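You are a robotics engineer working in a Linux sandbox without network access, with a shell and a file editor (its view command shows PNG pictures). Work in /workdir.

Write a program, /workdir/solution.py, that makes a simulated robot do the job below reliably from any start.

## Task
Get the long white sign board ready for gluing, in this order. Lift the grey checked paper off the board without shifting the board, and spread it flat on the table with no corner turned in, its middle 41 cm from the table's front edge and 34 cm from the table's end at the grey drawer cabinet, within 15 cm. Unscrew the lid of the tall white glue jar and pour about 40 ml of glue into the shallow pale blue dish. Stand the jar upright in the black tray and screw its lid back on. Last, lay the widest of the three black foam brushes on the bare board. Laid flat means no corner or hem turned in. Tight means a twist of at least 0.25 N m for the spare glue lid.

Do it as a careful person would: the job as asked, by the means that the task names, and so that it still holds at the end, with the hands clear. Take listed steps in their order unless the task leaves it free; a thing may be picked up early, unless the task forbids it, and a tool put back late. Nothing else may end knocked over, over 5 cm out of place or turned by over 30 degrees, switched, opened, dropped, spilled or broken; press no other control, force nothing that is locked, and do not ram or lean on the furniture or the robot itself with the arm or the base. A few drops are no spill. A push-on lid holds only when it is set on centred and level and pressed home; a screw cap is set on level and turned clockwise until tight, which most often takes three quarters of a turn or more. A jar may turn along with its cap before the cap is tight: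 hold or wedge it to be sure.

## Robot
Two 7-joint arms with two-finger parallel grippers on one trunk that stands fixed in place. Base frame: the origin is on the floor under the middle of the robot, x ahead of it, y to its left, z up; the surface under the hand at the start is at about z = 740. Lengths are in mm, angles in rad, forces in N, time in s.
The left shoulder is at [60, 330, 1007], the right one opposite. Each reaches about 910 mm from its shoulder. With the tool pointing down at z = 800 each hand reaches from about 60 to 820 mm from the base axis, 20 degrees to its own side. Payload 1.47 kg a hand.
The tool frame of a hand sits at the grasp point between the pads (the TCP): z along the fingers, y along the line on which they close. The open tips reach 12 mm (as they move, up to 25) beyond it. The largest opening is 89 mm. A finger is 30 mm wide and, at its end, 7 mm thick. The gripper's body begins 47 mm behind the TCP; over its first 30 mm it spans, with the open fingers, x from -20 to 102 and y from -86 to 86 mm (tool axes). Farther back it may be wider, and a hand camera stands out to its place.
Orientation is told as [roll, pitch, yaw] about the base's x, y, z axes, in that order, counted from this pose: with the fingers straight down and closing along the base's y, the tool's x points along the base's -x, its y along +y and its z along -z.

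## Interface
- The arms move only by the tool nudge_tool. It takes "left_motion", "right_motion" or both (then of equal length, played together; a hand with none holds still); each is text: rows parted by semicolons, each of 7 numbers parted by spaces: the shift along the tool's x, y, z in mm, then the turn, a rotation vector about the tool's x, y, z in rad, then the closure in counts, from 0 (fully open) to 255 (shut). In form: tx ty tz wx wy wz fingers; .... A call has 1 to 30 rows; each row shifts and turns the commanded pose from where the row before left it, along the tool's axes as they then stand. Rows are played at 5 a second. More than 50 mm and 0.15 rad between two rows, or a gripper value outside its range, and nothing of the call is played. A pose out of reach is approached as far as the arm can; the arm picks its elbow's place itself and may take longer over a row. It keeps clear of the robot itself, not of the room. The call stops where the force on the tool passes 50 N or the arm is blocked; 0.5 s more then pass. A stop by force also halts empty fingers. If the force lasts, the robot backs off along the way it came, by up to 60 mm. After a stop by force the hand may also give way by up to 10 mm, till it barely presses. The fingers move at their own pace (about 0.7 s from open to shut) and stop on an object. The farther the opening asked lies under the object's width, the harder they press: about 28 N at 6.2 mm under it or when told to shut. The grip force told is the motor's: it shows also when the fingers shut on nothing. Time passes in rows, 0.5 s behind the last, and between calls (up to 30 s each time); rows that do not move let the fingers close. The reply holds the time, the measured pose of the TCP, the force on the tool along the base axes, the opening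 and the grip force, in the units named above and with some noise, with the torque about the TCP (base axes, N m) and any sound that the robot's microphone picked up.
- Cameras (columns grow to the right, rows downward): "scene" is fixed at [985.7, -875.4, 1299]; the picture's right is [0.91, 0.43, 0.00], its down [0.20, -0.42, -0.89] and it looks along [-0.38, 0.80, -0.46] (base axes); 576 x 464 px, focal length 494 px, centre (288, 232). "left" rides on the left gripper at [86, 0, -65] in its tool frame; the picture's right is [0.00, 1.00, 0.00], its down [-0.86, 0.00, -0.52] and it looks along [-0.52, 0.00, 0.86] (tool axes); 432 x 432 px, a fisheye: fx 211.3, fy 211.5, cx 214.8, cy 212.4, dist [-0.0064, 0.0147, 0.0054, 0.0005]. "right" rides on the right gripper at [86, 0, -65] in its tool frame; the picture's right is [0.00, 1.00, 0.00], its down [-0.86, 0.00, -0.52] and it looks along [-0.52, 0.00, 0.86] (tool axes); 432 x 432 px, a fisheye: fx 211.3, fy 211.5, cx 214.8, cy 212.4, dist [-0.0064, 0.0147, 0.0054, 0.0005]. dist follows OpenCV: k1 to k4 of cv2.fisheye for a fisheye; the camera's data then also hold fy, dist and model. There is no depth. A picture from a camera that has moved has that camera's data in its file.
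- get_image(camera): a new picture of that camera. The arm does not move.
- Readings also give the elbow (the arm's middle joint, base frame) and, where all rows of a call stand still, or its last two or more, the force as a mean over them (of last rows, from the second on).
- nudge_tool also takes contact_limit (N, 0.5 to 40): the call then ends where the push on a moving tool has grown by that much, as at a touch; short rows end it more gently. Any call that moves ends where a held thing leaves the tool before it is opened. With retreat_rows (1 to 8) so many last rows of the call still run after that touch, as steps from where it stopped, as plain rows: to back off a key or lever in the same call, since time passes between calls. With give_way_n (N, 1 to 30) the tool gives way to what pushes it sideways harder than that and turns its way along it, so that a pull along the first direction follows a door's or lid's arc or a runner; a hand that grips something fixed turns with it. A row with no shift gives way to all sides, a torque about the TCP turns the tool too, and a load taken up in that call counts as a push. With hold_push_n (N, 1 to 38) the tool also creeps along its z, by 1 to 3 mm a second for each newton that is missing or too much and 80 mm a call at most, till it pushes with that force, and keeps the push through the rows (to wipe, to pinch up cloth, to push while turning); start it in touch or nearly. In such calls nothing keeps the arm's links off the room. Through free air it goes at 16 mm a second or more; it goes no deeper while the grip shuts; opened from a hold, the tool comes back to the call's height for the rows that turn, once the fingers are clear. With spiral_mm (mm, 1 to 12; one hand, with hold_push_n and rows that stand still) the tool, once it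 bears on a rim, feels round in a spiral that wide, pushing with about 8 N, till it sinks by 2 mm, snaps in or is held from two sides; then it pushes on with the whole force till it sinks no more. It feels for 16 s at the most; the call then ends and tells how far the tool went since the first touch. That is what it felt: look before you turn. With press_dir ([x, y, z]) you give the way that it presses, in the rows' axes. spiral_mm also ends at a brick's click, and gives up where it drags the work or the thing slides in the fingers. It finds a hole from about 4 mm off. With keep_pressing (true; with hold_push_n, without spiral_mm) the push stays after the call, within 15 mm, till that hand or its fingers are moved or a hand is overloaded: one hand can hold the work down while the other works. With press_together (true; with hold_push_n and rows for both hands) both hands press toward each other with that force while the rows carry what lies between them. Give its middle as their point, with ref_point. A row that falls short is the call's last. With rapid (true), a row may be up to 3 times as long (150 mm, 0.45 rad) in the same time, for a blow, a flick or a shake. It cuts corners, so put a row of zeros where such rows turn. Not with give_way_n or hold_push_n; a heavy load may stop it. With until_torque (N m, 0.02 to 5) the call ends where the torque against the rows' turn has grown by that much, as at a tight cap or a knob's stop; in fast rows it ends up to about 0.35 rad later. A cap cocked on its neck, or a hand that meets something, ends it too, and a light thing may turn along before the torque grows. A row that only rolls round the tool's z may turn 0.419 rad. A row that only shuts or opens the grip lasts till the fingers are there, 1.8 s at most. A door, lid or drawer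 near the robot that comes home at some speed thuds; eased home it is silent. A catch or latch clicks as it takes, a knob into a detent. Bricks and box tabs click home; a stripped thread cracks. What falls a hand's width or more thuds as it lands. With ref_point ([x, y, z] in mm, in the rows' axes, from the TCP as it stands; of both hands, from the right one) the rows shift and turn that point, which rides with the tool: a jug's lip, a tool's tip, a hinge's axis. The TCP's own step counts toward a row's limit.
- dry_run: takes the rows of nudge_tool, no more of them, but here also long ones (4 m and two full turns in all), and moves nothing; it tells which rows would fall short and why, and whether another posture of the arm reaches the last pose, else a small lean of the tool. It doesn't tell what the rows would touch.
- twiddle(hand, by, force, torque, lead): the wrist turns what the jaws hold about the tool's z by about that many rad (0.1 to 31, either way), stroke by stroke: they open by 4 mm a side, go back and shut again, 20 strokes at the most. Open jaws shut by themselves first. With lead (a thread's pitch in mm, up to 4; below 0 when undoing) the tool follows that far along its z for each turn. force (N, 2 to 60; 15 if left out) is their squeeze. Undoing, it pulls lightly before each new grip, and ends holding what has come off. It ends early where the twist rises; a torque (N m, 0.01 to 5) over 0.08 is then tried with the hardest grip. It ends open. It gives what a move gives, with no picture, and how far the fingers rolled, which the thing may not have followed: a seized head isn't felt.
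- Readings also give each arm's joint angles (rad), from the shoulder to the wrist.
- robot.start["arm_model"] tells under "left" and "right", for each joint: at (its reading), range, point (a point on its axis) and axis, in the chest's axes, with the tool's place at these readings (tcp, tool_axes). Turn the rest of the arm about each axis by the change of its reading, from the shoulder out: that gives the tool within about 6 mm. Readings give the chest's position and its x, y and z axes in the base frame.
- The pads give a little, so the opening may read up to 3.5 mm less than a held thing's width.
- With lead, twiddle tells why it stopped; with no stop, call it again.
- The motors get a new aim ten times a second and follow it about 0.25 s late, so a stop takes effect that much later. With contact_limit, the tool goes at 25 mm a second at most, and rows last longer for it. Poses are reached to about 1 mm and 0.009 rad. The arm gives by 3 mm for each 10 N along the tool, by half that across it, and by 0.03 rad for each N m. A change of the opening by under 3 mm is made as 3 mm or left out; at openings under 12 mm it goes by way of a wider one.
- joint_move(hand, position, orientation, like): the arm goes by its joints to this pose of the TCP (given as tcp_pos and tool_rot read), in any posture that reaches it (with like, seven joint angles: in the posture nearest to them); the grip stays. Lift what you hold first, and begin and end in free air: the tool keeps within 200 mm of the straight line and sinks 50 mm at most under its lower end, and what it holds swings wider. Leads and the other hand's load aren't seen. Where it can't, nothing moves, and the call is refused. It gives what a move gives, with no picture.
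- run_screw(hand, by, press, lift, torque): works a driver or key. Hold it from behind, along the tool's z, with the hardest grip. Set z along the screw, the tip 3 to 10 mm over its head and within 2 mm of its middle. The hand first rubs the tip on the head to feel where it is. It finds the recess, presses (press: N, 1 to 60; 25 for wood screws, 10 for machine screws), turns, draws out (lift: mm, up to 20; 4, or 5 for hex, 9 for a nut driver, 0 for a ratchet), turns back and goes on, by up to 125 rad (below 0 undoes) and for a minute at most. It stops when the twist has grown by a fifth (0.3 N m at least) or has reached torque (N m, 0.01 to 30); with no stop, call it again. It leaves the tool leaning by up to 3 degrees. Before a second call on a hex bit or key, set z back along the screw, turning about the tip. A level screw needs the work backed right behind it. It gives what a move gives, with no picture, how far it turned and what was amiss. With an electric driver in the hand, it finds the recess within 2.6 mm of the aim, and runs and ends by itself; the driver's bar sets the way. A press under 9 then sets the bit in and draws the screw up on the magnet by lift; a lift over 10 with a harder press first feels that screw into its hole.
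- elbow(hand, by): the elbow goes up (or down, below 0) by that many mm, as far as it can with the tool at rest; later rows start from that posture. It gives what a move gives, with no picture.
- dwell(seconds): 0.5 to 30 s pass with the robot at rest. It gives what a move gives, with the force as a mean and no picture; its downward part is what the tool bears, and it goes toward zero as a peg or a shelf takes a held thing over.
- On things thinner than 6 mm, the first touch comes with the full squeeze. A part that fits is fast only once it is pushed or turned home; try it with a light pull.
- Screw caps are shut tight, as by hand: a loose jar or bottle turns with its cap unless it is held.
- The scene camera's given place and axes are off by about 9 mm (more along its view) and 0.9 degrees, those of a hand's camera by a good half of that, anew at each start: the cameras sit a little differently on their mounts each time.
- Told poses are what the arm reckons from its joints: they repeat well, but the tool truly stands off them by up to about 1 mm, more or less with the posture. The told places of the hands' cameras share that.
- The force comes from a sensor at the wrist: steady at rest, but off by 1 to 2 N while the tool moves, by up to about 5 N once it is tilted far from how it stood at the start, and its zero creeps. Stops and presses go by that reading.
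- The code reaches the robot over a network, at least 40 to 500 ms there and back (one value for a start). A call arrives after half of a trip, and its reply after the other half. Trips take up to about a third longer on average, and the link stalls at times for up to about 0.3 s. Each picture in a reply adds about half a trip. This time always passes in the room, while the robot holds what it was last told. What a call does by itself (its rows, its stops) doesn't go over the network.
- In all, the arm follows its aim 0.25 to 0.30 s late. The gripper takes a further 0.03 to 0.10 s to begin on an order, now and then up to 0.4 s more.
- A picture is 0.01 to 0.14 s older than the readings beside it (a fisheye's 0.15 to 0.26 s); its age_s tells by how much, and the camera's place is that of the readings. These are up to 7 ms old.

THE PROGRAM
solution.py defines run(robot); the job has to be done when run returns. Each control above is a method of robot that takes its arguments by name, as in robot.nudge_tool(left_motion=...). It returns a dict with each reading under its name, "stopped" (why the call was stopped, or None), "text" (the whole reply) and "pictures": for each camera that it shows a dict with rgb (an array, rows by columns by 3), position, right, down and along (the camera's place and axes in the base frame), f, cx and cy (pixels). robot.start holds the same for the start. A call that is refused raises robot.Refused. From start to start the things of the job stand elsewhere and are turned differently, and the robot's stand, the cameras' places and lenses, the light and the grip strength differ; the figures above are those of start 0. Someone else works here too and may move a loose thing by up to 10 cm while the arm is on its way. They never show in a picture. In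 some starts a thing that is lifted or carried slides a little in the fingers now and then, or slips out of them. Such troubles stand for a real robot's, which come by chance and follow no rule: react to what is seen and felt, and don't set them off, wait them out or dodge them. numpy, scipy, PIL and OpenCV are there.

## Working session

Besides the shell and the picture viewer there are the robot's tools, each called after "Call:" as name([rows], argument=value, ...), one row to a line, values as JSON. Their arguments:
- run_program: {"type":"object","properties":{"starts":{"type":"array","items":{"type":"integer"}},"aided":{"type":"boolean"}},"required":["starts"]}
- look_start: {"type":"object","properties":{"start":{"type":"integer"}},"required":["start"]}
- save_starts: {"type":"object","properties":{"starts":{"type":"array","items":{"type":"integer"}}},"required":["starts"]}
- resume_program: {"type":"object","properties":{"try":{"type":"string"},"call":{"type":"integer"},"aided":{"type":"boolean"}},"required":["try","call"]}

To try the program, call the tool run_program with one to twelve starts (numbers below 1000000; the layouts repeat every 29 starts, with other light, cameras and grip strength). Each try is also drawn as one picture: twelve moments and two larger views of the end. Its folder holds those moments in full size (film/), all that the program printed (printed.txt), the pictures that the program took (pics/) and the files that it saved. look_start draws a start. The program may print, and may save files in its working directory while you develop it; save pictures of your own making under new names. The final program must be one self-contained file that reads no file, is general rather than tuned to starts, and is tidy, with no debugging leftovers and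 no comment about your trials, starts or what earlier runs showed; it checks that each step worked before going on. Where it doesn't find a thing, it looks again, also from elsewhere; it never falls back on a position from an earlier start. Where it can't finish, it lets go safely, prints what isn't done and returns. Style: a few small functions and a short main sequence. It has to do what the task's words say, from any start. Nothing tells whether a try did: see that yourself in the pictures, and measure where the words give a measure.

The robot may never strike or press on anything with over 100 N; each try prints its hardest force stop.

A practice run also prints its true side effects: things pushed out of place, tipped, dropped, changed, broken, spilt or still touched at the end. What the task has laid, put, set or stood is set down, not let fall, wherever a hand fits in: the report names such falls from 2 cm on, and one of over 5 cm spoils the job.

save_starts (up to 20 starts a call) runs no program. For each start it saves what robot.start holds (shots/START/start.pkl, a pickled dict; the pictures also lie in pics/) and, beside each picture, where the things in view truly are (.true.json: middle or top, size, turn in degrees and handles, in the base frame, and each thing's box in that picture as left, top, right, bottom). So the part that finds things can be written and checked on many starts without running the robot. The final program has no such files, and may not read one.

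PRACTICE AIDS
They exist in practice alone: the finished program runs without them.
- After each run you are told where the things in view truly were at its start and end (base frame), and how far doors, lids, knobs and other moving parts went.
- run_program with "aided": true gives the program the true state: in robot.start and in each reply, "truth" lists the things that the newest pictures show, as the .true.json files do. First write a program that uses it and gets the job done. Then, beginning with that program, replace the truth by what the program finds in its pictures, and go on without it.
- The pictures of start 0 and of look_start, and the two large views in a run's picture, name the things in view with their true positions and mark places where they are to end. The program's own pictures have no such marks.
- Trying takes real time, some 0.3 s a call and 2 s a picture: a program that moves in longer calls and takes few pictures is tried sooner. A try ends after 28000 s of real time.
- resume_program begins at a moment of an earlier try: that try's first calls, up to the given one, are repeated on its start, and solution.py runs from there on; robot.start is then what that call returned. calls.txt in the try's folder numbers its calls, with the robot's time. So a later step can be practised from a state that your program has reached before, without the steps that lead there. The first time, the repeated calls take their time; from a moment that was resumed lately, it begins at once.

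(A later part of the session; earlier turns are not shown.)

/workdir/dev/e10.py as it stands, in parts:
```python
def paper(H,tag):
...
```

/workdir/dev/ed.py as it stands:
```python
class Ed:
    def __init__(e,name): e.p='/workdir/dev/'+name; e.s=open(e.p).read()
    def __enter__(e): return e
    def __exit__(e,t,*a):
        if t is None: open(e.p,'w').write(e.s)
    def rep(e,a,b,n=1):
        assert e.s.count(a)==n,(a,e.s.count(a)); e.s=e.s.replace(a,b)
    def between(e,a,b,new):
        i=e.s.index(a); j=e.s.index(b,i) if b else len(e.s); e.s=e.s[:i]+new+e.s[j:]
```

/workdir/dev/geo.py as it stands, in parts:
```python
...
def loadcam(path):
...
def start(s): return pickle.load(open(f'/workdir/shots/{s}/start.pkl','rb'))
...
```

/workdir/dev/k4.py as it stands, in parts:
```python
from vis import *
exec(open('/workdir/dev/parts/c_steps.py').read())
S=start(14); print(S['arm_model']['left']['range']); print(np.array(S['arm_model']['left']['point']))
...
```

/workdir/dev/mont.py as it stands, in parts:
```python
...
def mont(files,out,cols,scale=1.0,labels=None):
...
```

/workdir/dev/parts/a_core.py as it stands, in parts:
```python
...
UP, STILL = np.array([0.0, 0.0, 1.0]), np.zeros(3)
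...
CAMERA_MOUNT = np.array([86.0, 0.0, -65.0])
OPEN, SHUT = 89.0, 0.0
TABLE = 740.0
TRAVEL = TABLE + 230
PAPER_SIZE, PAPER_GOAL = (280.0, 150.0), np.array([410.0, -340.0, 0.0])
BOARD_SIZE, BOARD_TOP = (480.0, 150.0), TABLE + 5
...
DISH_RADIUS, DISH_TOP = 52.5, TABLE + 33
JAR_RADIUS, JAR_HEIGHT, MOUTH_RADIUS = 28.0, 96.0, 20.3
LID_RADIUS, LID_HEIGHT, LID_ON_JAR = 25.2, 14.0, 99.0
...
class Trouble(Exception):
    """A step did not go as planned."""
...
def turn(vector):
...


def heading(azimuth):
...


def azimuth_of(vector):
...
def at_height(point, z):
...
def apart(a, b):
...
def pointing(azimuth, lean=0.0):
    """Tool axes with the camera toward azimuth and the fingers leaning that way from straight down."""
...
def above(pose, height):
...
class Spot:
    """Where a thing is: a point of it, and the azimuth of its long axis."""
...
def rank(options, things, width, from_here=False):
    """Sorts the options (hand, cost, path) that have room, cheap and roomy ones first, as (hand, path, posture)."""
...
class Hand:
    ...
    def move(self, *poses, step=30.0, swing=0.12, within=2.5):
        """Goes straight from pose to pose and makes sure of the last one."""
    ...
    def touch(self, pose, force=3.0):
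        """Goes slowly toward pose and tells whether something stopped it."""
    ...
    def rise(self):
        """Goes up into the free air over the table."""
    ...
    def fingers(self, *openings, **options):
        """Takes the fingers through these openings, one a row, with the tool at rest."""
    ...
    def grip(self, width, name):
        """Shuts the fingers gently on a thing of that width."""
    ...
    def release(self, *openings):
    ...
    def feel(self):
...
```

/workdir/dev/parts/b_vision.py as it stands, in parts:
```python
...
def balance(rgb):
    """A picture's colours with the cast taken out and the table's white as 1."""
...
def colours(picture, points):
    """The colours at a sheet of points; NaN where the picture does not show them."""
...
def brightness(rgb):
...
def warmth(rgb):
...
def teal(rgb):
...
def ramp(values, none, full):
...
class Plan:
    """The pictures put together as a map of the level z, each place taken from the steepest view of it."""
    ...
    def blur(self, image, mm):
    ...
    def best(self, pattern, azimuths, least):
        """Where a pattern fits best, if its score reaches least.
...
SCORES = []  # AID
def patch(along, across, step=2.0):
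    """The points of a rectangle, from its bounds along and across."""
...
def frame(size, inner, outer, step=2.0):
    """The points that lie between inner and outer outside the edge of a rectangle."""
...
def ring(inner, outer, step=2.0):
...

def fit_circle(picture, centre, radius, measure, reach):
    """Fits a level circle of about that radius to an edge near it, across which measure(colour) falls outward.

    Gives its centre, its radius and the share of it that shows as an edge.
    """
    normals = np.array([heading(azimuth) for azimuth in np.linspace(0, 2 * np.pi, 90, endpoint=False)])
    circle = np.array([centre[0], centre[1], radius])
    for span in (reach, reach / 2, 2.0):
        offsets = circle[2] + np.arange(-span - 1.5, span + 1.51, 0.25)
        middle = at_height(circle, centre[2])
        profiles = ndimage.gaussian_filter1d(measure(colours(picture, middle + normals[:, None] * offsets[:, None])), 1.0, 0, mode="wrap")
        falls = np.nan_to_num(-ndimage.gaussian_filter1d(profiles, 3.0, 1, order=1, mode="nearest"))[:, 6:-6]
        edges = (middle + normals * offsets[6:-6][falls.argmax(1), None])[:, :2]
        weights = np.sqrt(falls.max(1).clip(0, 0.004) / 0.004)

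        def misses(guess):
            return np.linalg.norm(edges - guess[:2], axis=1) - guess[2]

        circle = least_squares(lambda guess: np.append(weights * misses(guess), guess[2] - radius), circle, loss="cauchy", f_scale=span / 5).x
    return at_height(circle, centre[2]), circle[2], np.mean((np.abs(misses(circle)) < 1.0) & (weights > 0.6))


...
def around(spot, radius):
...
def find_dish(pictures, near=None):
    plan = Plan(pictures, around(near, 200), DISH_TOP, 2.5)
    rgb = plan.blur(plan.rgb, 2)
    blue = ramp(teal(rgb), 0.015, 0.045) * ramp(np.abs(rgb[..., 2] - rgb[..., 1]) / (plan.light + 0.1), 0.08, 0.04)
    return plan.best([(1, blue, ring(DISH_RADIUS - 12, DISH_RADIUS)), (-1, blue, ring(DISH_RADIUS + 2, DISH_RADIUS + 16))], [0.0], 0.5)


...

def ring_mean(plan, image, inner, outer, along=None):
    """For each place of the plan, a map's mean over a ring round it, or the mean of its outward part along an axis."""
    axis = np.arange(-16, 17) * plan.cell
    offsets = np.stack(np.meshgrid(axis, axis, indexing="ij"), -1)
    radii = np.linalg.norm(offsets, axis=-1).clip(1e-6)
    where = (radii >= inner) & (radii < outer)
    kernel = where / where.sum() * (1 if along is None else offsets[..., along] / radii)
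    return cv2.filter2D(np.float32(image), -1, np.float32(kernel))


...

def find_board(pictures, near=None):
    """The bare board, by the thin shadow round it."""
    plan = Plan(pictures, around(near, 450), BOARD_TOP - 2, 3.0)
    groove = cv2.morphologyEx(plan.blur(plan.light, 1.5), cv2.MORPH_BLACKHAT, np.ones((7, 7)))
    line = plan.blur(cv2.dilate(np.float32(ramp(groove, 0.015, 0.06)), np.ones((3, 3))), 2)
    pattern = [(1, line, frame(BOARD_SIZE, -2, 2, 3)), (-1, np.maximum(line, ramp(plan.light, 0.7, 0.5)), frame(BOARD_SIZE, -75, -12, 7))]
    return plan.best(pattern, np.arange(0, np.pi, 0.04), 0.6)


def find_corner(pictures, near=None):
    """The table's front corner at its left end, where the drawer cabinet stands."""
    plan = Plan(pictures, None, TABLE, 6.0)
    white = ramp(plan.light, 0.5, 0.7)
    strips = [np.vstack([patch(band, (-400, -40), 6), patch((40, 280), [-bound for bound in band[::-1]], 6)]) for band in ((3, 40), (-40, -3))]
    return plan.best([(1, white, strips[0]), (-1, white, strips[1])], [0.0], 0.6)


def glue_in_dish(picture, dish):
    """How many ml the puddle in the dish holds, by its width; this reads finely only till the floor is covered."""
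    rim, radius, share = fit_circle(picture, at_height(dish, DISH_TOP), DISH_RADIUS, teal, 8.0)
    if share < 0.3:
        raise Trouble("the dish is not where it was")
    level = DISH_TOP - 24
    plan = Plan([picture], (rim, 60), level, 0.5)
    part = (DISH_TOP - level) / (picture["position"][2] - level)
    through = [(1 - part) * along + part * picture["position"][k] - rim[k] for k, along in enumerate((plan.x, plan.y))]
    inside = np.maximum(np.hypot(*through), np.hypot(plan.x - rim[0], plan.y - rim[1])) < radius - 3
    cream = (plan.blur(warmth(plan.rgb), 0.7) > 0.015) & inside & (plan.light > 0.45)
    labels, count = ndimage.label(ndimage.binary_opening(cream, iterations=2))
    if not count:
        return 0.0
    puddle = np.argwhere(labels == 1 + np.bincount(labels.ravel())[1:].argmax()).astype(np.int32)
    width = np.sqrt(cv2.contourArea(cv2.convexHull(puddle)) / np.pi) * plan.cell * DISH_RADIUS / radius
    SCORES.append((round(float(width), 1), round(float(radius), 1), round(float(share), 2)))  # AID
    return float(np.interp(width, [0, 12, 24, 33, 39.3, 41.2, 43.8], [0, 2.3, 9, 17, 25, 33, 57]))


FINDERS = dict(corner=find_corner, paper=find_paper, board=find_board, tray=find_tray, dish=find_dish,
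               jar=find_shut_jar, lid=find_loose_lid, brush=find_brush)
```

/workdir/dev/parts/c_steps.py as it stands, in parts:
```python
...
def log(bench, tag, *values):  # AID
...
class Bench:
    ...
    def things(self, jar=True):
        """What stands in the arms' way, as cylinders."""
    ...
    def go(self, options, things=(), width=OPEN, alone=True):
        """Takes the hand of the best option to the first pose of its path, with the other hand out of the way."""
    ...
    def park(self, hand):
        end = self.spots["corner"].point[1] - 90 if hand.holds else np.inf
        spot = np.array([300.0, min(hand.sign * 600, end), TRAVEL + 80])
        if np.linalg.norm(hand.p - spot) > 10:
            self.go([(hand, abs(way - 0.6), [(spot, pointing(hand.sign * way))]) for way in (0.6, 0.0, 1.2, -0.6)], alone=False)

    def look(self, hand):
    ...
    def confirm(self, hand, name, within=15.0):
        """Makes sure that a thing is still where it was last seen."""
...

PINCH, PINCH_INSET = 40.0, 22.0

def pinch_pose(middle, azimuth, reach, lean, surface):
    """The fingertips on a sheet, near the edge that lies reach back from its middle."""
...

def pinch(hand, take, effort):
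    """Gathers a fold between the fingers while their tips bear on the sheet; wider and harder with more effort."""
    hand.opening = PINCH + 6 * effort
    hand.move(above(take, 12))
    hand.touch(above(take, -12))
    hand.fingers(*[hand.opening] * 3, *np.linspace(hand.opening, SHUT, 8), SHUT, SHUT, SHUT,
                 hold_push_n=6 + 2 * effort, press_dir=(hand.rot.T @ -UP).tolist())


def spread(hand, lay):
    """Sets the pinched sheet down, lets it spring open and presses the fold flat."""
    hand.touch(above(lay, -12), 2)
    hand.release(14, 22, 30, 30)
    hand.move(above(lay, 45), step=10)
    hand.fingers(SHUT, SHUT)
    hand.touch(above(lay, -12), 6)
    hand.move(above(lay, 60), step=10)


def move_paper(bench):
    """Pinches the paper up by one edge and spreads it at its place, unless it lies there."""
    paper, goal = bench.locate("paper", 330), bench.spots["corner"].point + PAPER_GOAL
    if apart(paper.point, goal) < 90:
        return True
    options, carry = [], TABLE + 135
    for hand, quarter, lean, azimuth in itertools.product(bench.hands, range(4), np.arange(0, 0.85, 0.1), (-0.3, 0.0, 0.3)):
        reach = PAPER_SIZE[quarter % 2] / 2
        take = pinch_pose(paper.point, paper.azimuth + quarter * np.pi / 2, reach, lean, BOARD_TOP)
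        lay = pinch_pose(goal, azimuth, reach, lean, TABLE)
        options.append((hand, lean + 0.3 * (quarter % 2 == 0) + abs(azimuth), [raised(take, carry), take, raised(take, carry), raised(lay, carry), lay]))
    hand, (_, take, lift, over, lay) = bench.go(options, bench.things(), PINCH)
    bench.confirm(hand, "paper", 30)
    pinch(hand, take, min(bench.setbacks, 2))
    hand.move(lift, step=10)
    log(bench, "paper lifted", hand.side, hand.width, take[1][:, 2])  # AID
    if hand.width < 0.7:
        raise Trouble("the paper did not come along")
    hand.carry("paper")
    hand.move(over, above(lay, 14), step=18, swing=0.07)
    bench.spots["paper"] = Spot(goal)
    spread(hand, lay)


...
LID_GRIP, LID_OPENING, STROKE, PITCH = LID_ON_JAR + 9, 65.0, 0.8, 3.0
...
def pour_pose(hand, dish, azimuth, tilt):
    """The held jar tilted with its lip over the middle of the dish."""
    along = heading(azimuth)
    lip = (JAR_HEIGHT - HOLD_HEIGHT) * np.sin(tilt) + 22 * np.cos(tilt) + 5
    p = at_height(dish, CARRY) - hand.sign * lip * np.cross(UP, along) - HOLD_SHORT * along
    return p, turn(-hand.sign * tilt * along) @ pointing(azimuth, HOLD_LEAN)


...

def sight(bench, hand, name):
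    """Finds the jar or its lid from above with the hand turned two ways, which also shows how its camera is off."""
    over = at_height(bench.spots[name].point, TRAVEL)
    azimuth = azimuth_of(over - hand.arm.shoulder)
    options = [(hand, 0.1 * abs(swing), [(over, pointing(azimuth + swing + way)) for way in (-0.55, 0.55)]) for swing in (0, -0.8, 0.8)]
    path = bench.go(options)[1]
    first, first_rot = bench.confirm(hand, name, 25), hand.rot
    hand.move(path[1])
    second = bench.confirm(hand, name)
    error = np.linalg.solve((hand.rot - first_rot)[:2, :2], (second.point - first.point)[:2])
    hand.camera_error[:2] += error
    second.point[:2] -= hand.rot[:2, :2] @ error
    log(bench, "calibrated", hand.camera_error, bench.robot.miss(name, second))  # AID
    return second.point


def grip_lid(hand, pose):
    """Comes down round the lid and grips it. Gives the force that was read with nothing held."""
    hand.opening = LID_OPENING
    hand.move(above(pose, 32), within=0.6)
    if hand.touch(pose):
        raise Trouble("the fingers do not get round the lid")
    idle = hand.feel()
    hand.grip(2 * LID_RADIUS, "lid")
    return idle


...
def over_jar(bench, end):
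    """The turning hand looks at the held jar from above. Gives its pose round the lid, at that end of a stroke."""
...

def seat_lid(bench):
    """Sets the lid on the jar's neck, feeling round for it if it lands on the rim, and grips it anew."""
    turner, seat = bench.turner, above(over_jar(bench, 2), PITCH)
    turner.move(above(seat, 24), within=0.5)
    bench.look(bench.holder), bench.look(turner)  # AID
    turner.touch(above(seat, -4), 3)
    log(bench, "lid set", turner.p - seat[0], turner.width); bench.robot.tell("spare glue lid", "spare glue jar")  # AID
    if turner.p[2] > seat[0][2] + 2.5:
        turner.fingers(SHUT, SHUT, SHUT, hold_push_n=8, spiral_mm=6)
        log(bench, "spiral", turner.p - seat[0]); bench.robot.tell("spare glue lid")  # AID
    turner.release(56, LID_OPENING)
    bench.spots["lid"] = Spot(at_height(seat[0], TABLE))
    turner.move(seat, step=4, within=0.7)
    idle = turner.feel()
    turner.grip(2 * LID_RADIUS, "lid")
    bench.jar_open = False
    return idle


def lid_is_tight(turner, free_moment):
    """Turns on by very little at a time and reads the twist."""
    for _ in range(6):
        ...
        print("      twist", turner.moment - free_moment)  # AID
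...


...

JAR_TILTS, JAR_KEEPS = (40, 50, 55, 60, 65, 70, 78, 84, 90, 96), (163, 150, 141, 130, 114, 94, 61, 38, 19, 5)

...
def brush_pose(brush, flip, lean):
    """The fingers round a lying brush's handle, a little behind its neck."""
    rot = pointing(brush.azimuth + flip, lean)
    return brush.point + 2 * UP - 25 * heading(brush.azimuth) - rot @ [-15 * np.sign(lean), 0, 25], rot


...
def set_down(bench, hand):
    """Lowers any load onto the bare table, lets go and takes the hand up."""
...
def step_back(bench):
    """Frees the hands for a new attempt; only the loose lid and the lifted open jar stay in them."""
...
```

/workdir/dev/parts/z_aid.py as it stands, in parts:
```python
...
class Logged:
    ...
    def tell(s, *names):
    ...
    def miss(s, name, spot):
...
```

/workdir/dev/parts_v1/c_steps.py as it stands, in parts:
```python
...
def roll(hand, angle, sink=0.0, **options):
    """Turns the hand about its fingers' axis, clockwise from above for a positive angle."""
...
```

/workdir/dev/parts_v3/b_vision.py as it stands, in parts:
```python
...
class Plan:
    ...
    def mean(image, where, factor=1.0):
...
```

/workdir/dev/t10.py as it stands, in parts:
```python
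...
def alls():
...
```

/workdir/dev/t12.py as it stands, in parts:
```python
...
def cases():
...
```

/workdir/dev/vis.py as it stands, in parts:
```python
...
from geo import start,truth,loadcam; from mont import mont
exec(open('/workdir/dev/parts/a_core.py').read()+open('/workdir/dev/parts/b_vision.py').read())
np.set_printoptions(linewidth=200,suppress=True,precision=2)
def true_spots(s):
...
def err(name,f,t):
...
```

```bash
cd /workdir/dev; cp -r parts parts_v4; python3 - <<'E'
from ed import Ed
with Ed('parts/b_vision.py') as e:
    e.between('def ring_mean(', 'def find_board(', '''def ring_mean(plan, image, inner, outer, order=0):
    """For each place of the plan, a map's mean over a ring round it.

    With an order, the map holds slopes raised to that power, and the mean is that of their outward part.
    """
    axis = np.arange(-16, 17) * plan.cell
    offsets = axis[:, None] + 1j * axis
    where = (np.abs(offsets) >= inner) & (np.abs(offsets) < outer)
    kernel = where / where.sum() * np.exp(1j * order * np.angle(offsets))
    return sum(cv2.filter2D(np.float32(part(image)), -1, np.float32(part(kernel))) for part in (np.real, np.imag)[:1 + bool(order)])


def slopes(plan):
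    """Which way and how fast the plan gets lighter, as complex numbers."""
    along, across = np.gradient(plan.blur(plan.light, 1.2), plan.cell)
    return (along + 1j * across) * ndimage.binary_erosion(plan.known, iterations=3)


def lid_likeness(plan):
    """An even white disc, which may be lighter or darker than what is behind it."""
    slope = slopes(plan)
    edge = ring_mean(plan, slope ** 2 / (np.abs(slope) ** 2 + 0.004 ** 2), LID_RADIUS - 1.8, LID_RADIUS + 1.8, 2)
    flaws = ramp(np.abs(slope), 0.004, 0.02) + ramp(plan.blur(plan.light, 1.2), 0.8, 0.6) + ramp(np.abs(plan.blur(teal(plan.rgb), 3)), 0.015, 0.04)
    in_dish = ring_mean(plan, ramp(teal(plan.rgb), 0.02, 0.045), LID_RADIUS + 3, LID_RADIUS + 9)
    return edge - ring_mean(plan, flaws, 0, LID_RADIUS - 6) - 0.5 * in_dish


def mouth_likeness(plan):
    """A bright rim round an even, dim inside."""
    slope = slopes(plan)
    edge = ring_mean(plan, slope / (np.abs(slope) + 0.015), MOUTH_RADIUS - 2.8, MOUTH_RADIUS + 0.8, 1)
    return edge - ring_mean(plan, ramp(plan.light, 0.2, 0.14) + ramp(np.abs(slope), 0.02, 0.05), 0, MOUTH_RADIUS - 5)


def find_round(pictures, near, height, likeness, least, radius, **edge):
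    """A round face within reach, at that height over what it stands on; in a single picture its edge is fitted finely."""
    foot, slack = near.point[2] if near else TABLE, 1 if len(pictures) == 1 else 9
    plans = [Plan([picture], around(near, 170), foot + height, 2.2) for picture in pictures]
    views = [np.where(ring_mean(plan, plan.known, 0, radius + 4) > 0.97, likeness(plan), -9) for plan in plans]
    views = ndimage.maximum_filter(np.array(views), (1, slack, slack))
    score = ndimage.uniform_filter(views.sum(0, where=views > -9) / np.sqrt((views > -9).sum(0).clip(1)), slack) * (plans[0].x < REACH)
    cell = np.unravel_index(score.argmax(), score.shape)
    SCORES.append(score[cell])  # AID
    if score[cell] < least:
        return None
    centre = np.array([plans[0].x[cell], plans[0].y[cell], foot + height])
    if len(pictures) == 1:
        centre = fit_circle(pictures[0], centre, radius, 4.0, **edge)[0]
    return Spot(at_height(centre, foot))


def find_lid(pictures, near=None, height=LID_HEIGHT):
    return find_round(pictures, near, height, lid_likeness, 0.42, LID_RADIUS, measure=brightness, backdrop=True)


def find_shut_jar(pictures, near=None):
    return find_lid(pictures, near, LID_ON_JAR)


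def find_open_jar(pictures, near=None):
    return find_round(pictures, near, JAR_HEIGHT, mouth_likeness, 0.45, MOUTH_RADIUS, measure=lambda rgb: -brightness(rgb))


''')
    e.rep('lid=find_loose_lid','lid=find_lid')
    e.rep('''def fit_circle(picture, centre, radius, measure, reach):
    """Fits a level circle of about that radius to an edge near it, across which measure(colour) falls outward.

    Gives its centre, its radius and the share of it that shows as an edge.
    """''','''def fit_circle(picture, centre, radius, reach, measure, backdrop=False):
    """Fits a level circle of about that radius to an edge near it, across which measure(colour) falls outward.

    On the far side, against a backdrop, it may also rise. Gives the centre, the radius and the share that shows.
    """''')
    e.rep('''[:, 6:-6]
''','''[:, 6:-6]
        falls[far] = np.abs(falls[far])
''')
    e.rep('''    circle = np.array([centre[0], centre[1], radius])
''','''    circle, far = np.array([centre[0], centre[1], radius]), backdrop & (normals @ (centre - picture["position"]) > radius / 2)
''')
    e.rep('DISH_RADIUS, teal, 8.0)','DISH_RADIUS, 8.0, teal)')
with Ed('parts/a_core.py') as e:
    e.rep('''TRAVEL = TABLE + 230
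''','''TRAVEL, REACH = TABLE + 230, 850.0
''')
E
cat > t13.py <<'E'
from t10 import *
for s,ps in alls():
    t=true_spots(s%29)['jar'].point; t0=time.time(); f=find_shut_jar(ps); print(s,(f.point-t)[:2],'%.2f'%SCORES[-1],'%.1fs'%(time.time()-t0))
import t12
ims=[];lab=[]
for n,p,t in t12.cases():
    f=find_shut_jar([p],Spot(t))
    if f is None or SCORES[-1]<0.6 or n in ('s25r','s32r','s30r','s13r','r42.0','r42.5'):
        c=t if f is None else f.point
        pl=Plan([p],(c,50),839,0.5); im=np.ascontiguousarray((((pl.rgb-0.4)*1.6).clip(0,1.2)*210).astype(np.uint8)[...,::-1])
        if f: 
            for a in np.arange(0,6.28,0.3): cv2.circle(im,(int(100+50.4*np.cos(a)),int(100+50.4*np.sin(a))),1,(0,0,255),-1)
        ims.append(im); lab.append('%s %.2f'%(n,SCORES[-1]))
mont(ims,'/workdir/v/a.png',6,1.0,lab)
E
python3 t13.py; grep -h "calibrated" /workdir/runs/02*/printed.txt | cut -c1-100
```

```text
46 [0.6 1.6] 1.23 1.8s
44 [6. 0.] 1.18 2.1s
43 [ 0.2 -3. ] 0.88 1.5s
42 [-3.6  7.6] 0.79 1.7s
41 [-5.8  0.6] 1.33 1.7s
40 [ 4.6 -5.8] 1.28 1.5s
45 [-2.8 -5. ] 1.51 1.9s
60 [ 3.8 -2. ] 1.52 1.4s
49 [-5.2  6.4] 1.50 1.5s
 135.4 calibrated [0. 0. 0.] [374.  28. 740.]
 126.0 calibrated [0. 0. 0.] [ 289. -228.  740.]
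 148.7 calibrated [0. 0. 0.] [ 353. -114.  740.]
  91.8 #36 calibrated [6.12 7.1  0.  ] jar(+0.3 +0.5)
 129.9 #50 calibrated [7.08 6.49 0.  ] jar(-0.5 -0.4)
 155.8 #63 calibrated [-2.64 -4.6   0.  ] jar(-0.8 -0.4)
 173.8 #74 calibrated [-1.73 -4.56  0.  ] jar(-0.4 +0.4)
 194.3 #85 calibrated [-1.11 -4.32  0.  ] jar(-0.4 +1.1)
 213.9 #96 calibrated [-1.21 -5.36  0.  ] jar(-1.4 +0.8)
 234.9 #107 calibrated [-2.   -5.09  0.  ] jar(-1.0 -0.1)
  78.8 #36 calibrated [-1.74  5.47  0.  ] jar(+0.1 +0.7)
  82.1 #37 calibrated [3.05 0.82 0.  ] jar(+0.4 +0.0)
 108.2 #50 calibrated [ 0.61 -2.03  0.  ] jar(+0.7 +0.4)
 127.0 #61 calibrated [-0.19 -1.67  0.  ] jar(+1.4 +0.6)
 145.5 #72 calibrated [ 0.66 -2.26  0.  ] jar(+0.6 +0.3)
 164.9 #83 calibrated [ 0.09 -1.57  0.  ] jar(+1.3 +0.2)
 183.9 #94 calibrated [ 0.57 -1.93  0.  ] jar(+0.9 +0.4)
 203.0 #105 calibrated [ 0.77 -2.09  0.  ] jar(+0.9 +0.4)
  97.3 #40 calibrated [5.57 6.69 0.  ] jar(+0.6 +0.2)
  81.2 #39 calibrated [-1.16  5.52  0.  ] jar(-0.4 +0.6)
 258.0 #133 calibrated [1.59 4.89 0.  ] lid(-0.8 +0.1)
 276.0 #143 calibrated [-1.07  5.15  0.  ] jar(+0.4 -0.0)
```

View /workdir/v/a.png

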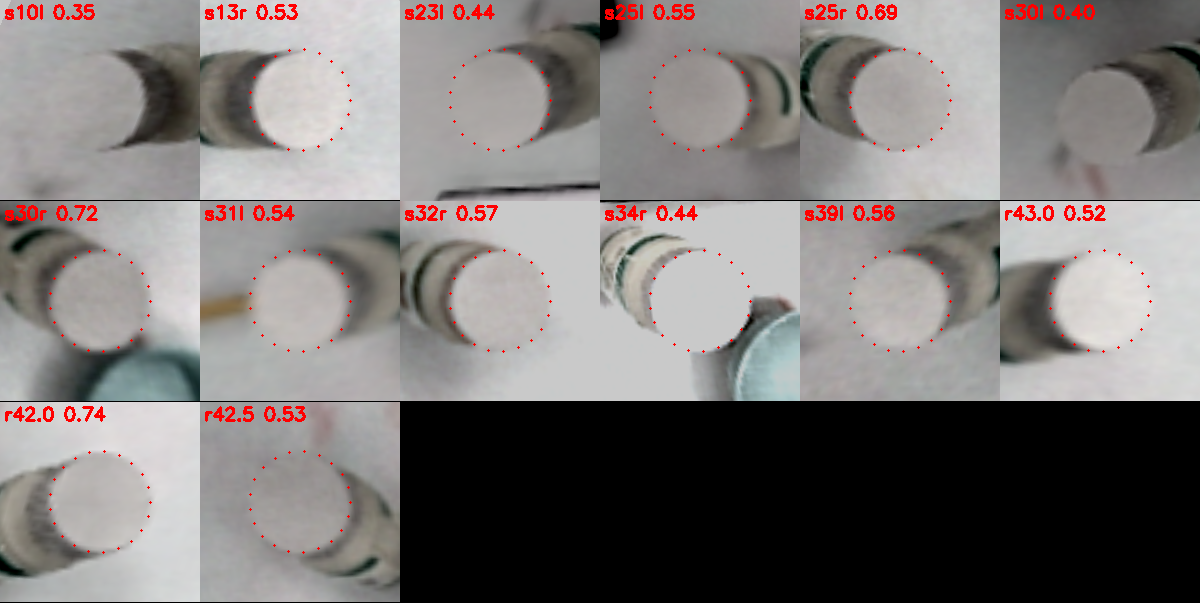

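```bash
cd /workdir; for r in 043 044 045 046 047; do for d in runs/${r}_*; do echo "== $d"; grep -v "survey\|glance\|MOVED" $d/printed.txt | cut -c1-130 | head -9; done; done 2>/dev/null | head -120; python3 - <<'E'
import json,glob
for f in glob.glob('/workdir/shots/0/pics/*scene.true.json'):
    for t in json.load(open(f)):
        if 'paper' in t['name'] or 'left of' in t['name']: print(t)
E
```

```text
== runs/043_start41
  58.3 #24 paper lifted right 1.7 [ 0.  0. -1.]
let go 0.96 top 770.0 [278 125 280 150]
press 0 0.98 top 763.0 [279 129 280 150]
press 25 0.99 top 761.0 [280 131 280 150]
press 70 1.0 top 761.0 [279 131 280 150]
== runs/043_start42
  57.6 #25 paper lifted right 1.7 [ 0.62  0.17 -0.76]
let go 0.97 top 770.0 [279 150 278 126]
press 0 1.0 top 757.0 [280 150 278 139]
press 25 0.99 top 789.0 [275 150 271 129]
press 70 0.99 top 789.0 [274 149 269 129]
== runs/043_start43
  48.5 #24 paper lifted right 1.6 [ 0.19  0.06 -0.98]
let go 0.96 top 771.0 [279 118 279 150]
press 0 0.96 top 771.0 [279 118 279 150]
press 25 0.96 top 770.0 [279 118 279 150]
  74.1 #41 TROUBLE move_paper the right hand fell short
== runs/043_start44
  56.1 #23 paper lifted right 1.7 [ 0.03  0.2  -0.98]
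let go 0.97 top 765.0 [275 150 251 150]
press 0 0.99 top 760.0 [278 149 261 149]
press 25 0.94 top 812.0 [272 148 243 148]
  84.5 #40 TROUBLE move_paper the right hand fell short
== runs/043_start46
  58.1 #24 paper lifted right 1.7 [ 0.  0. -1.]
let go 0.96 top 771.0 [278 124 279 150]
press 0 0.97 top 766.0 [279 129 279 150]
press 25 0.98 top 763.0 [280 130 280 150]
  84.8 #41 TROUBLE move_paper the right hand fell short
== runs/044_start43
down [635.0, 242.0, 761.0] open 0.9 top 784.0 sides [273. 111. 278. 146.] [740. 740. 754. 784.]
ajar [635.0, 243.0, 748.0] open 0.96 top 766.0 sides [278. 120. 279. 150.] [742. 740. 740. 740.]
[  2.8   1.5 -39.4] [ 0.39 -0.2  10.28] [-0.12  0.08 -0.01]
spread 12 [629.0, 234.0, 752.0] open 0.9 top 775.0 sides [279.  91. 277. 150.] [740. 740. 747. 740.]
   call 11 nudge_tool STOP stopped in row 7 (right hand): the held thing left the tool; the commanded pose is now the measured one
lifted [631.0, 215.0, 787.0] open 0.76 top 835.0 sides [277.  81. 277. 129.] [747. 820. 815. 740.]
[  5.6   4.2 -40.3] [ 0.34 -2.23 22.69] [-0.92  0.23 -0.05]
spread 24 [621.0, 260.0, 752.0] open 0.88 top 779.0 sides [278.  77. 276. 150.] [741. 740. 740. 740.]
   call 21 nudge_tool STOP stopped in row 8 (right hand): the held thing left the tool; the commanded pose is now the measured one
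== runs/045_start43
[524.2 228.3 780.9] [ 2.04544799e-01  7.34861768e-04 -9.78856928e-01] [ 0.948  1.052 -0.051  1.007 -0.145  0.96   0.998] [ 0.06  0
[524.5 228.8 770.1] [ 0.1 -0.1  0.9] [ 0.948  1.075 -0.052  1.    -0.145  0.948  1.   ] stopped in row 4 (right hand): the force o
[524.1 228.1 770.1] [0.1 0.  1. ] [ 0.948  1.07  -0.052  1.009 -0.145  0.942  1.   ] stopped in row 2 (right hand): the force on t
[524.3 228.9 770.1] [-0.1  0.   0.7] [ 0.948  1.075 -0.052  1.    -0.145  0.948  1.   ] stopped in row 3 (right hand): the force o
== runs/046_start43
[524.8 228.6 770.1] [ 1.97687889e-01  7.10227161e-04 -9.80264757e-01] [ 0.944  1.08  -0.047  0.988 -0.141  0.958  0.993] [-0.04 -0
[525.3 228.2 769.9] [-0.1  0.1  0.9] [ 0.942  1.08  -0.047  0.988 -0.14   0.958  0.993] stopped in row 2 (right hand): the force o
[525.1 228.3 769.9] [0.  0.  0.9] [ 0.942  1.08  -0.047  0.988 -0.141  0.958  0.993] stopped in row 3 (right hand): the force on t
[524.9 228.3 769.9] [0.2 0.1 1.1] [ 0.944  1.072 -0.049  1.004 -0.141  0.944  0.995] stopped in row 3 (right hand): the force on t
== runs/047_start40
  50.8 #23 paper lifted right 1.5 [ 0.04  0.19 -0.98]
let go 0.99 top 760.0 [277 150 256 150]
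[-0.75201571  0.20049824 -1.00163783]
pressed 1.0 top 757.0 [277 149 268 150]
== runs/047_start41
  56.5 #24 paper lifted right 1.7 [ 0.  0. -1.]
let go 0.97 top 769.0 [279 124 279 150]
[-0.29985397 -0.22188638  7.8       ]
pressed 0.99 top 761.0 [279 130 279 149]
== runs/047_start42
  60.7 #25 paper lifted right 1.7 [ 0.62  0.17 -0.76]
let go 0.94 top 777.0 [279 151 278 116]
[ 0.30424732  1.21286685 -5.5194778 ]
pressed 0.95 top 801.0 [266 149 264 112]
== runs/047_start43
  56.5 #24 paper lifted right 1.6 [ 0.1   0.03 -1.  ]
let go 0.95 top 773.0 [278 119 279 150]
[-0.32041208  0.23347272  2.02239878]
pressed 0.99 top 757.0 [279 132 279 150]
== runs/047_start44
  59.3 #23 paper lifted right 1.7 [ 0.03  0.2  -0.98]
let go 0.97 top 764.0 [273 150 258 150]
[ 0.29889986 -0.26423201 -0.40163783]
pressed 0.99 top 764.0 [274 150 270 150]
== runs/047_start46
  56.2 #24 paper lifted right 1.7 [ 0.  0. -1.]
let go 0.95 top 771.0 [278 124 279 150]
[0.4325438  0.85942028 2.5       ]
pressed 1.0 top 762.0 [278 138 276 149]Traceback (most recent call last):
  File "<stdin>", line 4, in <module>
TypeError: string indices must be integers, not 'str'
```

```bash
cd /workdir/dev; grep -H "board" /workdir/runs/0[12]*/printed.txt | grep glance | sed 's/.*runs.//' | cut -c1-120; python3 - <<'E'
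from vis import *
for s in range(0,29,1):
    t=true_spots(s); d=turn(-t['board'].azimuth*UP)@(t['paper'].point-t['board'].point); print('(%.0f %.0f %.2f)'%(d[0],d[1],(t['paper'].azimuth-t['board'].azimuth+np.pi/2)%np.pi-np.pi/2),end=' ')
E
ls /workdir/runs/029_start45/pics | grep png | tail -8 | tr '\n' ' '; ls /workdir/runs/029_start40/pics | grep png | tail -8| tr '\n' ' '
```

```text
018_start0/printed.txt: 329.2 glance board right [ 822. -104.] 0.17
018_start21/printed.txt: 300.9 glance board right [859. -78.] -0.09
022_start102/printed.txt: 436.3 glance board right [ 854. -148.] -0.09
029_start40/printed.txt: 327.6 #159 glance right board(+1.5 -0.7) 0.88
029_start40/printed.txt: 367.8 #180 glance right board(+1.7 -1.0) 0.79
029_start45/printed.txt: 374.5 #187 glance left board(-2.3 +22.9) 0.77
029_start45/printed.txt: 417.4 #209 glance right board(-178.7 -122.3) 0.7
029_start45/printed.txt: 435.9 #217 glance right board(+9.1 -6.1) 0.64
(-87 1 -0.06) (-87 1 -0.06) (-87 1 -0.06) (-87 1 -0.06) (-87 1 -0.06) (-88 1 -0.05) (-87 1 -0.06) (-87 0 -0.06) (-87 1 -0.06) (-87 2 -0.07) (-87 1 -0.06) (-87 1 -0.07) (-87 1 -0.06) (-87 1 -0.06) (-87 1 -0.06) (-87 1 -0.07) (-87 1 -0.06) (-87 1 -0.07) (-87 2 -0.07) (-87 1 -0.06) (-87 1 -0.06) (-87 0 -0.06) (-87 1 -0.06) (-87 1 -0.07) (-87 0 -0.06) (-87 2 -0.07) (-87 1 -0.06) (-87 1 -0.07) (-87 1 -0.07) 214_left.png 223_left.png 227_right.png 231_right.png 247_right.png 250_right.png 255_right.png 259_right.png 152_left.png 153_right.png 179_left.png 190_right.png 194_right.png 198_right.png 213_right.png 217_right.png 
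```

```bash
cd /workdir/dev; cat > t14.py <<'E'
from t10 import *
def L(f):
    p=loadcam('/workdir/runs/'+f); p['rgb']=balance(p['rgb']); p['in_front']=[]; return p
CASES=[(45,'029_start45/pics/%s.png'%n) for n in ('223_left','247_right','255_right')]+[(40,'029_start40/pics/%s.png'%n) for n in ('190_right','213_right')]
if __name__=='__main__':
  ims=[];lab=[]
  for s,f in CASES:
    p=L(f); t=true_spots(s%29)['board']; b=find_board([p],t); pl=Plan([p],(t.point,450),743,2.2)
    im=np.ascontiguousarray(((pl.rgb*pl.known[...,None]).clip(0,1.2)*200).astype(np.uint8)[...,::-1])
    if b:
      for q in frame(BOARD_SIZE,-1,1,2)[::12]:
        w=(b.point[:2]+turn(b.azimuth*UP)[:2,:2]@q-pl.low)/2.2; cv2.circle(im,(int(w[1]),int(w[0])),1,(0,0,255),-1)
    ims.append(im[::-1,::-1].copy()); lab.append('%d %.2f'%(s,SCORES[-1]))
  mont(ims,'/workdir/v/a.png',3,1.0,lab)
E
python3 t14.py
```

```text
(no output)
```

View /workdir/v/a.png

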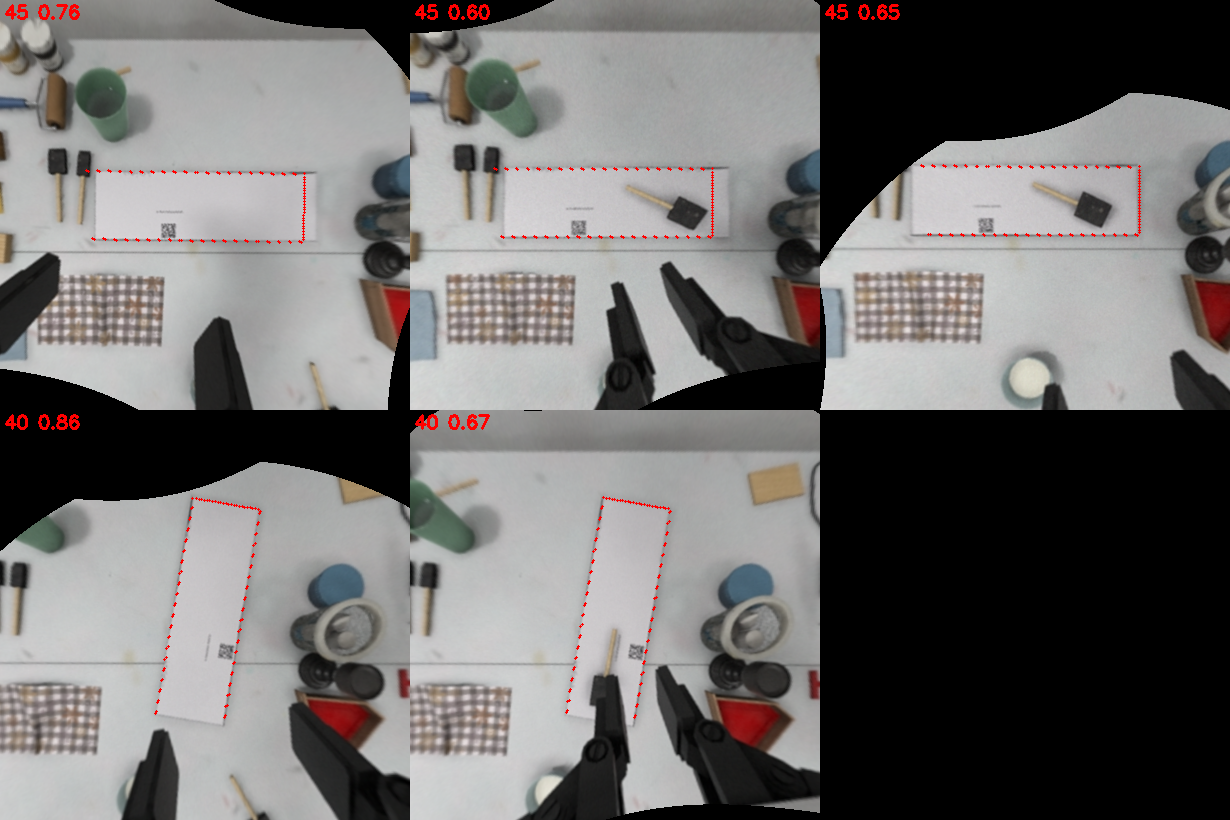

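```bash
cd /workdir/dev; cat > t15.py <<'E'
from t14 import *
def pink(rgb): return (rgb[...,0]+rgb[...,2]-2*rgb[...,1])/(rgb.sum(-1)+0.1)
def stats(p,t):
    R=turn(t['board'].azimuth*UP)[:2,:2]; d=(t['paper'].point-t['board'].point)[:2]@R
    ins=patch((100,225),(-60,60),4)*-np.sign(d[0]); out=np.vstack([patch((100,260),(90,120),4),patch((100,260),(-120,-90),4)])*-np.sign(d[0])
    o=[]
    for q in (ins,out):
        P=np.c_[q@R.T+t['board'].point[:2],np.full(len(q),743.)][None]; c=colours(p,P)[0]; c=c[np.isfinite(c[:,0])]
        if len(c)<400: return None
        o.append((np.median(pink(c))*1000,np.median(brightness(c)),np.median(warmth(c))*1000,pink(c).mean()*1000))
    return np.array(o)
for s,ps in alls():
    t=true_spots(s%29); r=[stats(p,t) for p in sorted(ps,key=lambda p:apart(p['position'],t['board'].point))[:3]]
    print(s,*['in %.0f out %.0f L %.2f/%.2f |'%(o[0,3],o[1,0],o[0,1],o[1,1]) for o in r if o is not None])
for s in range(0,40):
    t=true_spots(s)
    for k in ('left','right'):
        p=pic(start(s)['pictures'][k]); p['rgb']=balance(p['rgb']); p['in_front']=[]; o=stats(p,t)
        if o is not None: print('%d%s %.0f/%.0f'%(s,k[0],o[0,0],o[1,0]),end='  ')
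E
python3 t15.py
```

```text
46 in 9 out -2 L 0.93/0.86 | in 11 out -0 L 0.95/0.88 |
44 in 10 out -1 L 0.98/0.90 | in 11 out 1 L 1.00/0.93 |
43 in 8 out -2 L 1.04/0.93 | in 10 out -0 L 0.96/0.87 |
42 in 9 out -2 L 1.02/0.89 | in 11 out 2 L 1.03/0.94 |
41 in 9 out -2 L 0.96/0.91 | in 10 out -1 L 0.98/0.90 |
40 in 10 out -2 L 0.96/0.90 | in 10 out -1 L 0.95/0.88 |
45 in 9 out -1 L 1.01/0.92 | in 10 out -0 L 1.03/0.95 |
60 in 9 out -3 L 1.03/0.93 | in 10 out -2 L 0.93/0.85 |
49 in 9 out -0 L 1.05/0.97 | in 9 out -1 L 1.00/0.90 |
0l 10/1  0r 4/3  1l 11/-2  1r 10/-2  2l 11/-1  2r 10/-2  3l 12/0  3r 10/1  4l 9/0  4r 10/-2  5l 11/1  5r 10/-0  6l 10/0  6r 10/-1  7l 11/2  7r 10/3  8l 11/1  8r 9/-1  9l 11/1  9r 11/-1  10l 10/-1  10r 11/-0  11l 2/-1  11r 11/-0  12l 11/-0  12r 10/0  13l 5/0  13r 10/-0  14l 11/1  14r 11/0  15l 9/0  15r 11/2  16l 7/2  16r 10/0  17l 11/-1  17r 11/-0  18l 9/-2  18r 10/-0  19l 10/-0  19r 9/-0  20l 11/2  20r 3/1  21l 10/2  21r 10/1  22l 11/-1  22r 11/-0  23l -4/-2  23r 10/-1  24l 10/2  24r 11/2  25l 11/2  25r 9/0  26l 10/-1  26r 10/-2  27l 8/-2  27r 10/-1  28l 11/4  28r 10/3  29l 10/1  29r 7/1  30l 9/-1  30r 10/0  31l 11/-3  31r 11/-0  32l 11/1  32r 0/0  33l 10/-2  33r 10/-1  34l 8/-0  34r 0/0  35l 10/0  35r 9/1  36l 9/0  36r 1/1  37l 11/-0  37r 9/2  38l 9/0  38r 10/-0  39l 9/-0  39r 10/-0  
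```

```bash
cd /workdir/dev; python3 - <<'E'
from ed import Ed
with Ed('parts/b_vision.py') as e:
    e.between('def find_board(', 'def find_corner(', '''def find_board(pictures, near=None):
    """The bare board, by its faintly rosy white and the thin shadow round it."""
    plan = Plan(pictures, around(near, 450), BOARD_TOP - 2, 3.0)
    rgb = plan.blur(plan.rgb, 4)
    rosy = ramp(rgb @ [1, -2, 1] / (rgb.sum(-1) + 0.1), 0.003, 0.008) * ramp(plan.light, 0.6, 0.75) * ramp(np.abs(warmth(rgb)), 0.05, 0.03)
    groove = cv2.morphologyEx(plan.blur(plan.light, 1.5), cv2.MORPH_BLACKHAT, np.ones((7, 7)))
    line = plan.blur(cv2.dilate(np.float32(ramp(groove, 0.015, 0.06)), np.ones((3, 3))), 2)
    pattern = [(0.5, line, frame(BOARD_SIZE, -2, 2, 3)), (-0.5, np.maximum(line, ramp(plan.light, 0.7, 0.5)), frame(BOARD_SIZE, -75, -12, 7)),
               (0.7, rosy, frame(BOARD_SIZE, -40, -3, 6)), (-0.7, rosy, frame(BOARD_SIZE, 3, 30, 6))]
    return plan.best(pattern, np.arange(0, np.pi, 0.04), 0.38)


''')
    e.rep("ring(DISH_RADIUS + 2, DISH_RADIUS + 16))], [0.0], 0.5)","ring(DISH_RADIUS + 2, DISH_RADIUS + 16))], [0.0], 0.4)")
    e.rep('''    cell = np.unravel_index(score.argmax(), score.shape)
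    SCORES.append(score[cell])  # AID
''','''    if near:
        score += 0.2 * (np.hypot(plans[0].x - near.point[0], plans[0].y - near.point[1]) < 25)
    cell = np.unravel_index(score.argmax(), score.shape)
    SCORES.append(score[cell])  # AID
''')
    e.rep('''    """A round face within reach, at that height over what it stands on; in a single picture its edge is fitted finely."""''',
          '''    """A round face within reach, at that height over what it stands on; in a single picture its edge is fitted finely.

    It takes less to find it where it was last seen.
    """''')
    e.rep('lid_likeness, 0.42,','lid_likeness, 0.5,')
    e.rep('mouth_likeness, 0.45,','mouth_likeness, 0.58,')
with Ed('parts/c_steps.py') as e:
    e.rep('JAR_TILTS, JAR_KEEPS = (40, 50, 55, 60, 65, 70, 78, 84, 90, 96), (163, 150, 141, 130, 114, 94, 61, 38, 19, 5)',
          'JAR_TILTS = (40, 50, 55, 60, 63, 67, 71, 76, 82, 90, 96)\nJAR_KEEPS = (160, 146, 137, 126, 118, 106, 92, 72, 53, 27, 10)')
    e.rep('22 * np.cos(tilt) + 5','22 * np.cos(tilt) - 5')
    e.rep('spot = np.array([300.0, min(hand.sign * 600, end), TRAVEL + 80])','spot = np.array([400.0 if hand.holds else 300.0, min(hand.sign * 600, end), TRAVEL + 80])')
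    e.between('def sight(', 'def grip_lid(', '''def sight(bench, hand, name):
    """Finds the jar or its lid from above in three views, which also show how the hand's camera is off."""
    over, options = at_height(bench.spots[name].point, TRAVEL), []
    for swing in (0, -0.8, 0.8):
        first, last = azimuth_of(over - hand.arm.shoulder) + swing + np.array([-0.55, 0.55])
        options.append((hand, 0.1 * abs(swing), [(over, pointing(first)), (over + 60 * heading(first), pointing(first)), (over, pointing(last))]))
    effects, points = [], []
    for pose in bench.go(options)[1]:
        if points:
            hand.move(pose)
        spot = bench.confirm(hand, name, 25)
        ray = spot.point + (LID_HEIGHT if name == "lid" else LID_ON_JAR) * UP - hand.p - hand.rot @ CAMERA_MOUNT
        effects.append(np.hstack([np.eye(2), hand.rot[:2] - np.outer(ray[:2] / ray[2], hand.rot[2])]))
        points.append(spot.point[:2].copy())
    fit, scatter = np.linalg.lstsq(np.vstack(effects), np.hstack(points), rcond=None)[:2]
    if scatter.sum() > 4 or np.linalg.norm(fit[2:]) > 25:
        raise Trouble("the views of the %s do not agree" % name)
    spot.point[:2] = fit[:2]
    hand.camera_error += fit[2:]
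    log(bench, "calibrated", hand.camera_error, scatter, bench.robot.miss(name, spot))  # AID
    return spot.point


''')
    e.between('def seat_lid(', 'def lid_is_tight(', '''def land(hand, pose):
    """Lowers the load from a little over pose till it bears on something, and gives the hand's height."""
    hand.move(above(pose, 24), within=0.5)
    hand.touch(above(pose, -12))
    return hand.p[2]


def seat_lid(bench):
    """Sets the lid on the jar's neck, where it sinks lower than on the rim, and grips it anew."""
    turner, seat = bench.turner, above(over_jar(bench, 2), PITCH)
    rim = land(turner, (seat[0] + 6 * seat[1][:, 1], seat[1]))
    turner.move(above(turner.pose, 8), step=8)
    bench.look(bench.holder)  # AID
    if land(turner, seat) > rim - 5:
        log(bench, "on the rim", rim - seat[0][2], turner.p - seat[0]); bench.robot.tell("spare glue lid", "spare glue jar")  # AID
        turner.fingers(SHUT, SHUT, SHUT, hold_push_n=8, spiral_mm=6)
    log(bench, "lid set", rim - seat[0][2], turner.p - seat[0]); bench.robot.tell("spare glue lid", "spare glue jar")  # AID
    if turner.p[2] > max(rim - 5, seat[0][2] + 2.5):
        step_back(bench)
        set_down(bench, turner)
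        raise Trouble("the lid does not go on")
    turner.release(56, LID_OPENING)
    bench.spots["lid"] = Spot(at_height(seat[0], TABLE))
    turner.move(seat, step=4, within=0.7)
    idle = turner.feel()
    turner.grip(2 * LID_RADIUS, "lid")
    bench.jar_open = False
    return idle


''')
    e.between('PINCH, PINCH_INSET', 'def pinch(hand', '''PINCH, PINCH_INSET, PRESS_INSET = 40.0, 22.0, 14.0


def tip_pose(point, azimuth, lean, breadth=30.0):
    """The pose in which the lowest edge of the shut fingers, of that breadth along the lean, lies on point."""
    rot = pointing(azimuth, lean)
    return point - rot @ [-breadth / 2 * np.sign(lean), 0, 24], rot


''')
    e.between('def spread(', 'def move_paper(', '''def spread(bench, hand, lay, reach):
    """Sets the pinched sheet down, lets it spring open and presses the fold flat, with the fingers across it."""
    hand.touch(above(lay, -12), 2)
    hand.release(14, 22, 30, 30)
    hand.move(above(lay, 45), step=10)
    hand.opening, azimuth, options = SHUT, azimuth_of(lay[1][:, 0]), []
    for lean, way in itertools.product(np.arange(0, 0.85, 0.2), (-1, 1)):
        p, rot = tip_pose(bench.spots["paper"].point - (reach - PRESS_INSET) * heading(azimuth), azimuth, lean, 14)
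        press = p, rot @ turn(way * np.pi / 2 * UP)
        options.append((hand, lean, [above(press, 45), press]))
    over, press = rank(options, bench.things(), SHUT, from_here=True)[0][1]
    hand.move(over)
    hand.touch(above(press, -12), 6)
    log(bench, "pressed", press[1][:, 2], hand.p - press[0])  # AID
    hand.move(above(press, 60), step=12)


''')
    e.rep('''        reach = PAPER_SIZE[quarter % 2] / 2
        take = pinch_pose(paper.point, paper.azimuth + quarter * np.pi / 2, reach, lean, BOARD_TOP)
        lay = pinch_pose(goal, azimuth, reach, lean, TABLE)
''','''        back, side = PAPER_SIZE[quarter % 2] / 2 - PINCH_INSET, paper.azimuth + quarter * np.pi / 2
        take = tip_pose(at_height(paper.point, BOARD_TOP) - back * heading(side), side, lean)
        lay = tip_pose(goal - back * heading(azimuth), azimuth, lean)
''')
    e.rep('''    spread(hand, lay)
''','''    spread(bench, hand, lay, PAPER_SIZE[int(abs(take[1][:, 1] @ heading(paper.azimuth)) > 0.7)] / 2)
''')
    e.rep('''    rot = pointing(brush.azimuth + flip, lean)
    return brush.point + 2 * UP - 25 * heading(brush.azimuth) - rot @ [-15 * np.sign(lean), 0, 25], rot
''','''    return tip_pose(brush.point + 3 * UP - 25 * heading(brush.azimuth), brush.azimuth + flip, lean)
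''')
E
cat > t16.py <<'E'
from t14 import *
for s,f in CASES:
    p=L(f); t=true_spots(s%29)['board']; t0=time.time(); b=find_board([p],t); print(s,(b.point-t.point)[:2],'%.2f %.2f %.1fs'%(err('board',b,t)[1],SCORES[-1],time.time()-t0))
E
python3 t16.py; cat > parts/x_paper.py <<'E'

def show(robot, tag):
    for t in robot.get_image(camera="scene")["truth"]:
        if "paper" in t["name"]:
            c = np.array(t["own_corners"]); print(tag, t["lies_open"], "top", t["top_z"], np.linalg.norm((c - np.roll(c, 1, 0))[:, :2], axis=1).round().astype(int), c[:, 2])
_spread = spread
def spread(bench, *a):
    _spread(bench, *a); show(bench.robot, "   PAPER")
E
bash build.sh dev; KEYS="TROUBLE" OMP_NUM_THREADS=1 timeout 500 python3 fake.py 0 0 1 13 16 25
```

```text
45 [-2.74 -2.23] 0.01 0.96 3.4s
45 [ 4.98 -0.05] 0.00 0.73 3.8s
45 [10.35 -6.98] 0.00 0.85 3.6s
40 [ 7.52 -6.12] 0.01 0.94 3.6s
40 [ 7.21 -7.01] 0.01 0.92 3.5s
0 | t366 calls 168 cpu5 gap45
1 | t328 calls 153 cpu4 gap88
13 | t332 calls 154 cpu4 gap84
16 | t326 calls 151 cpu4 gap97
25 | t324 calls 152 cpu4 gap83
```

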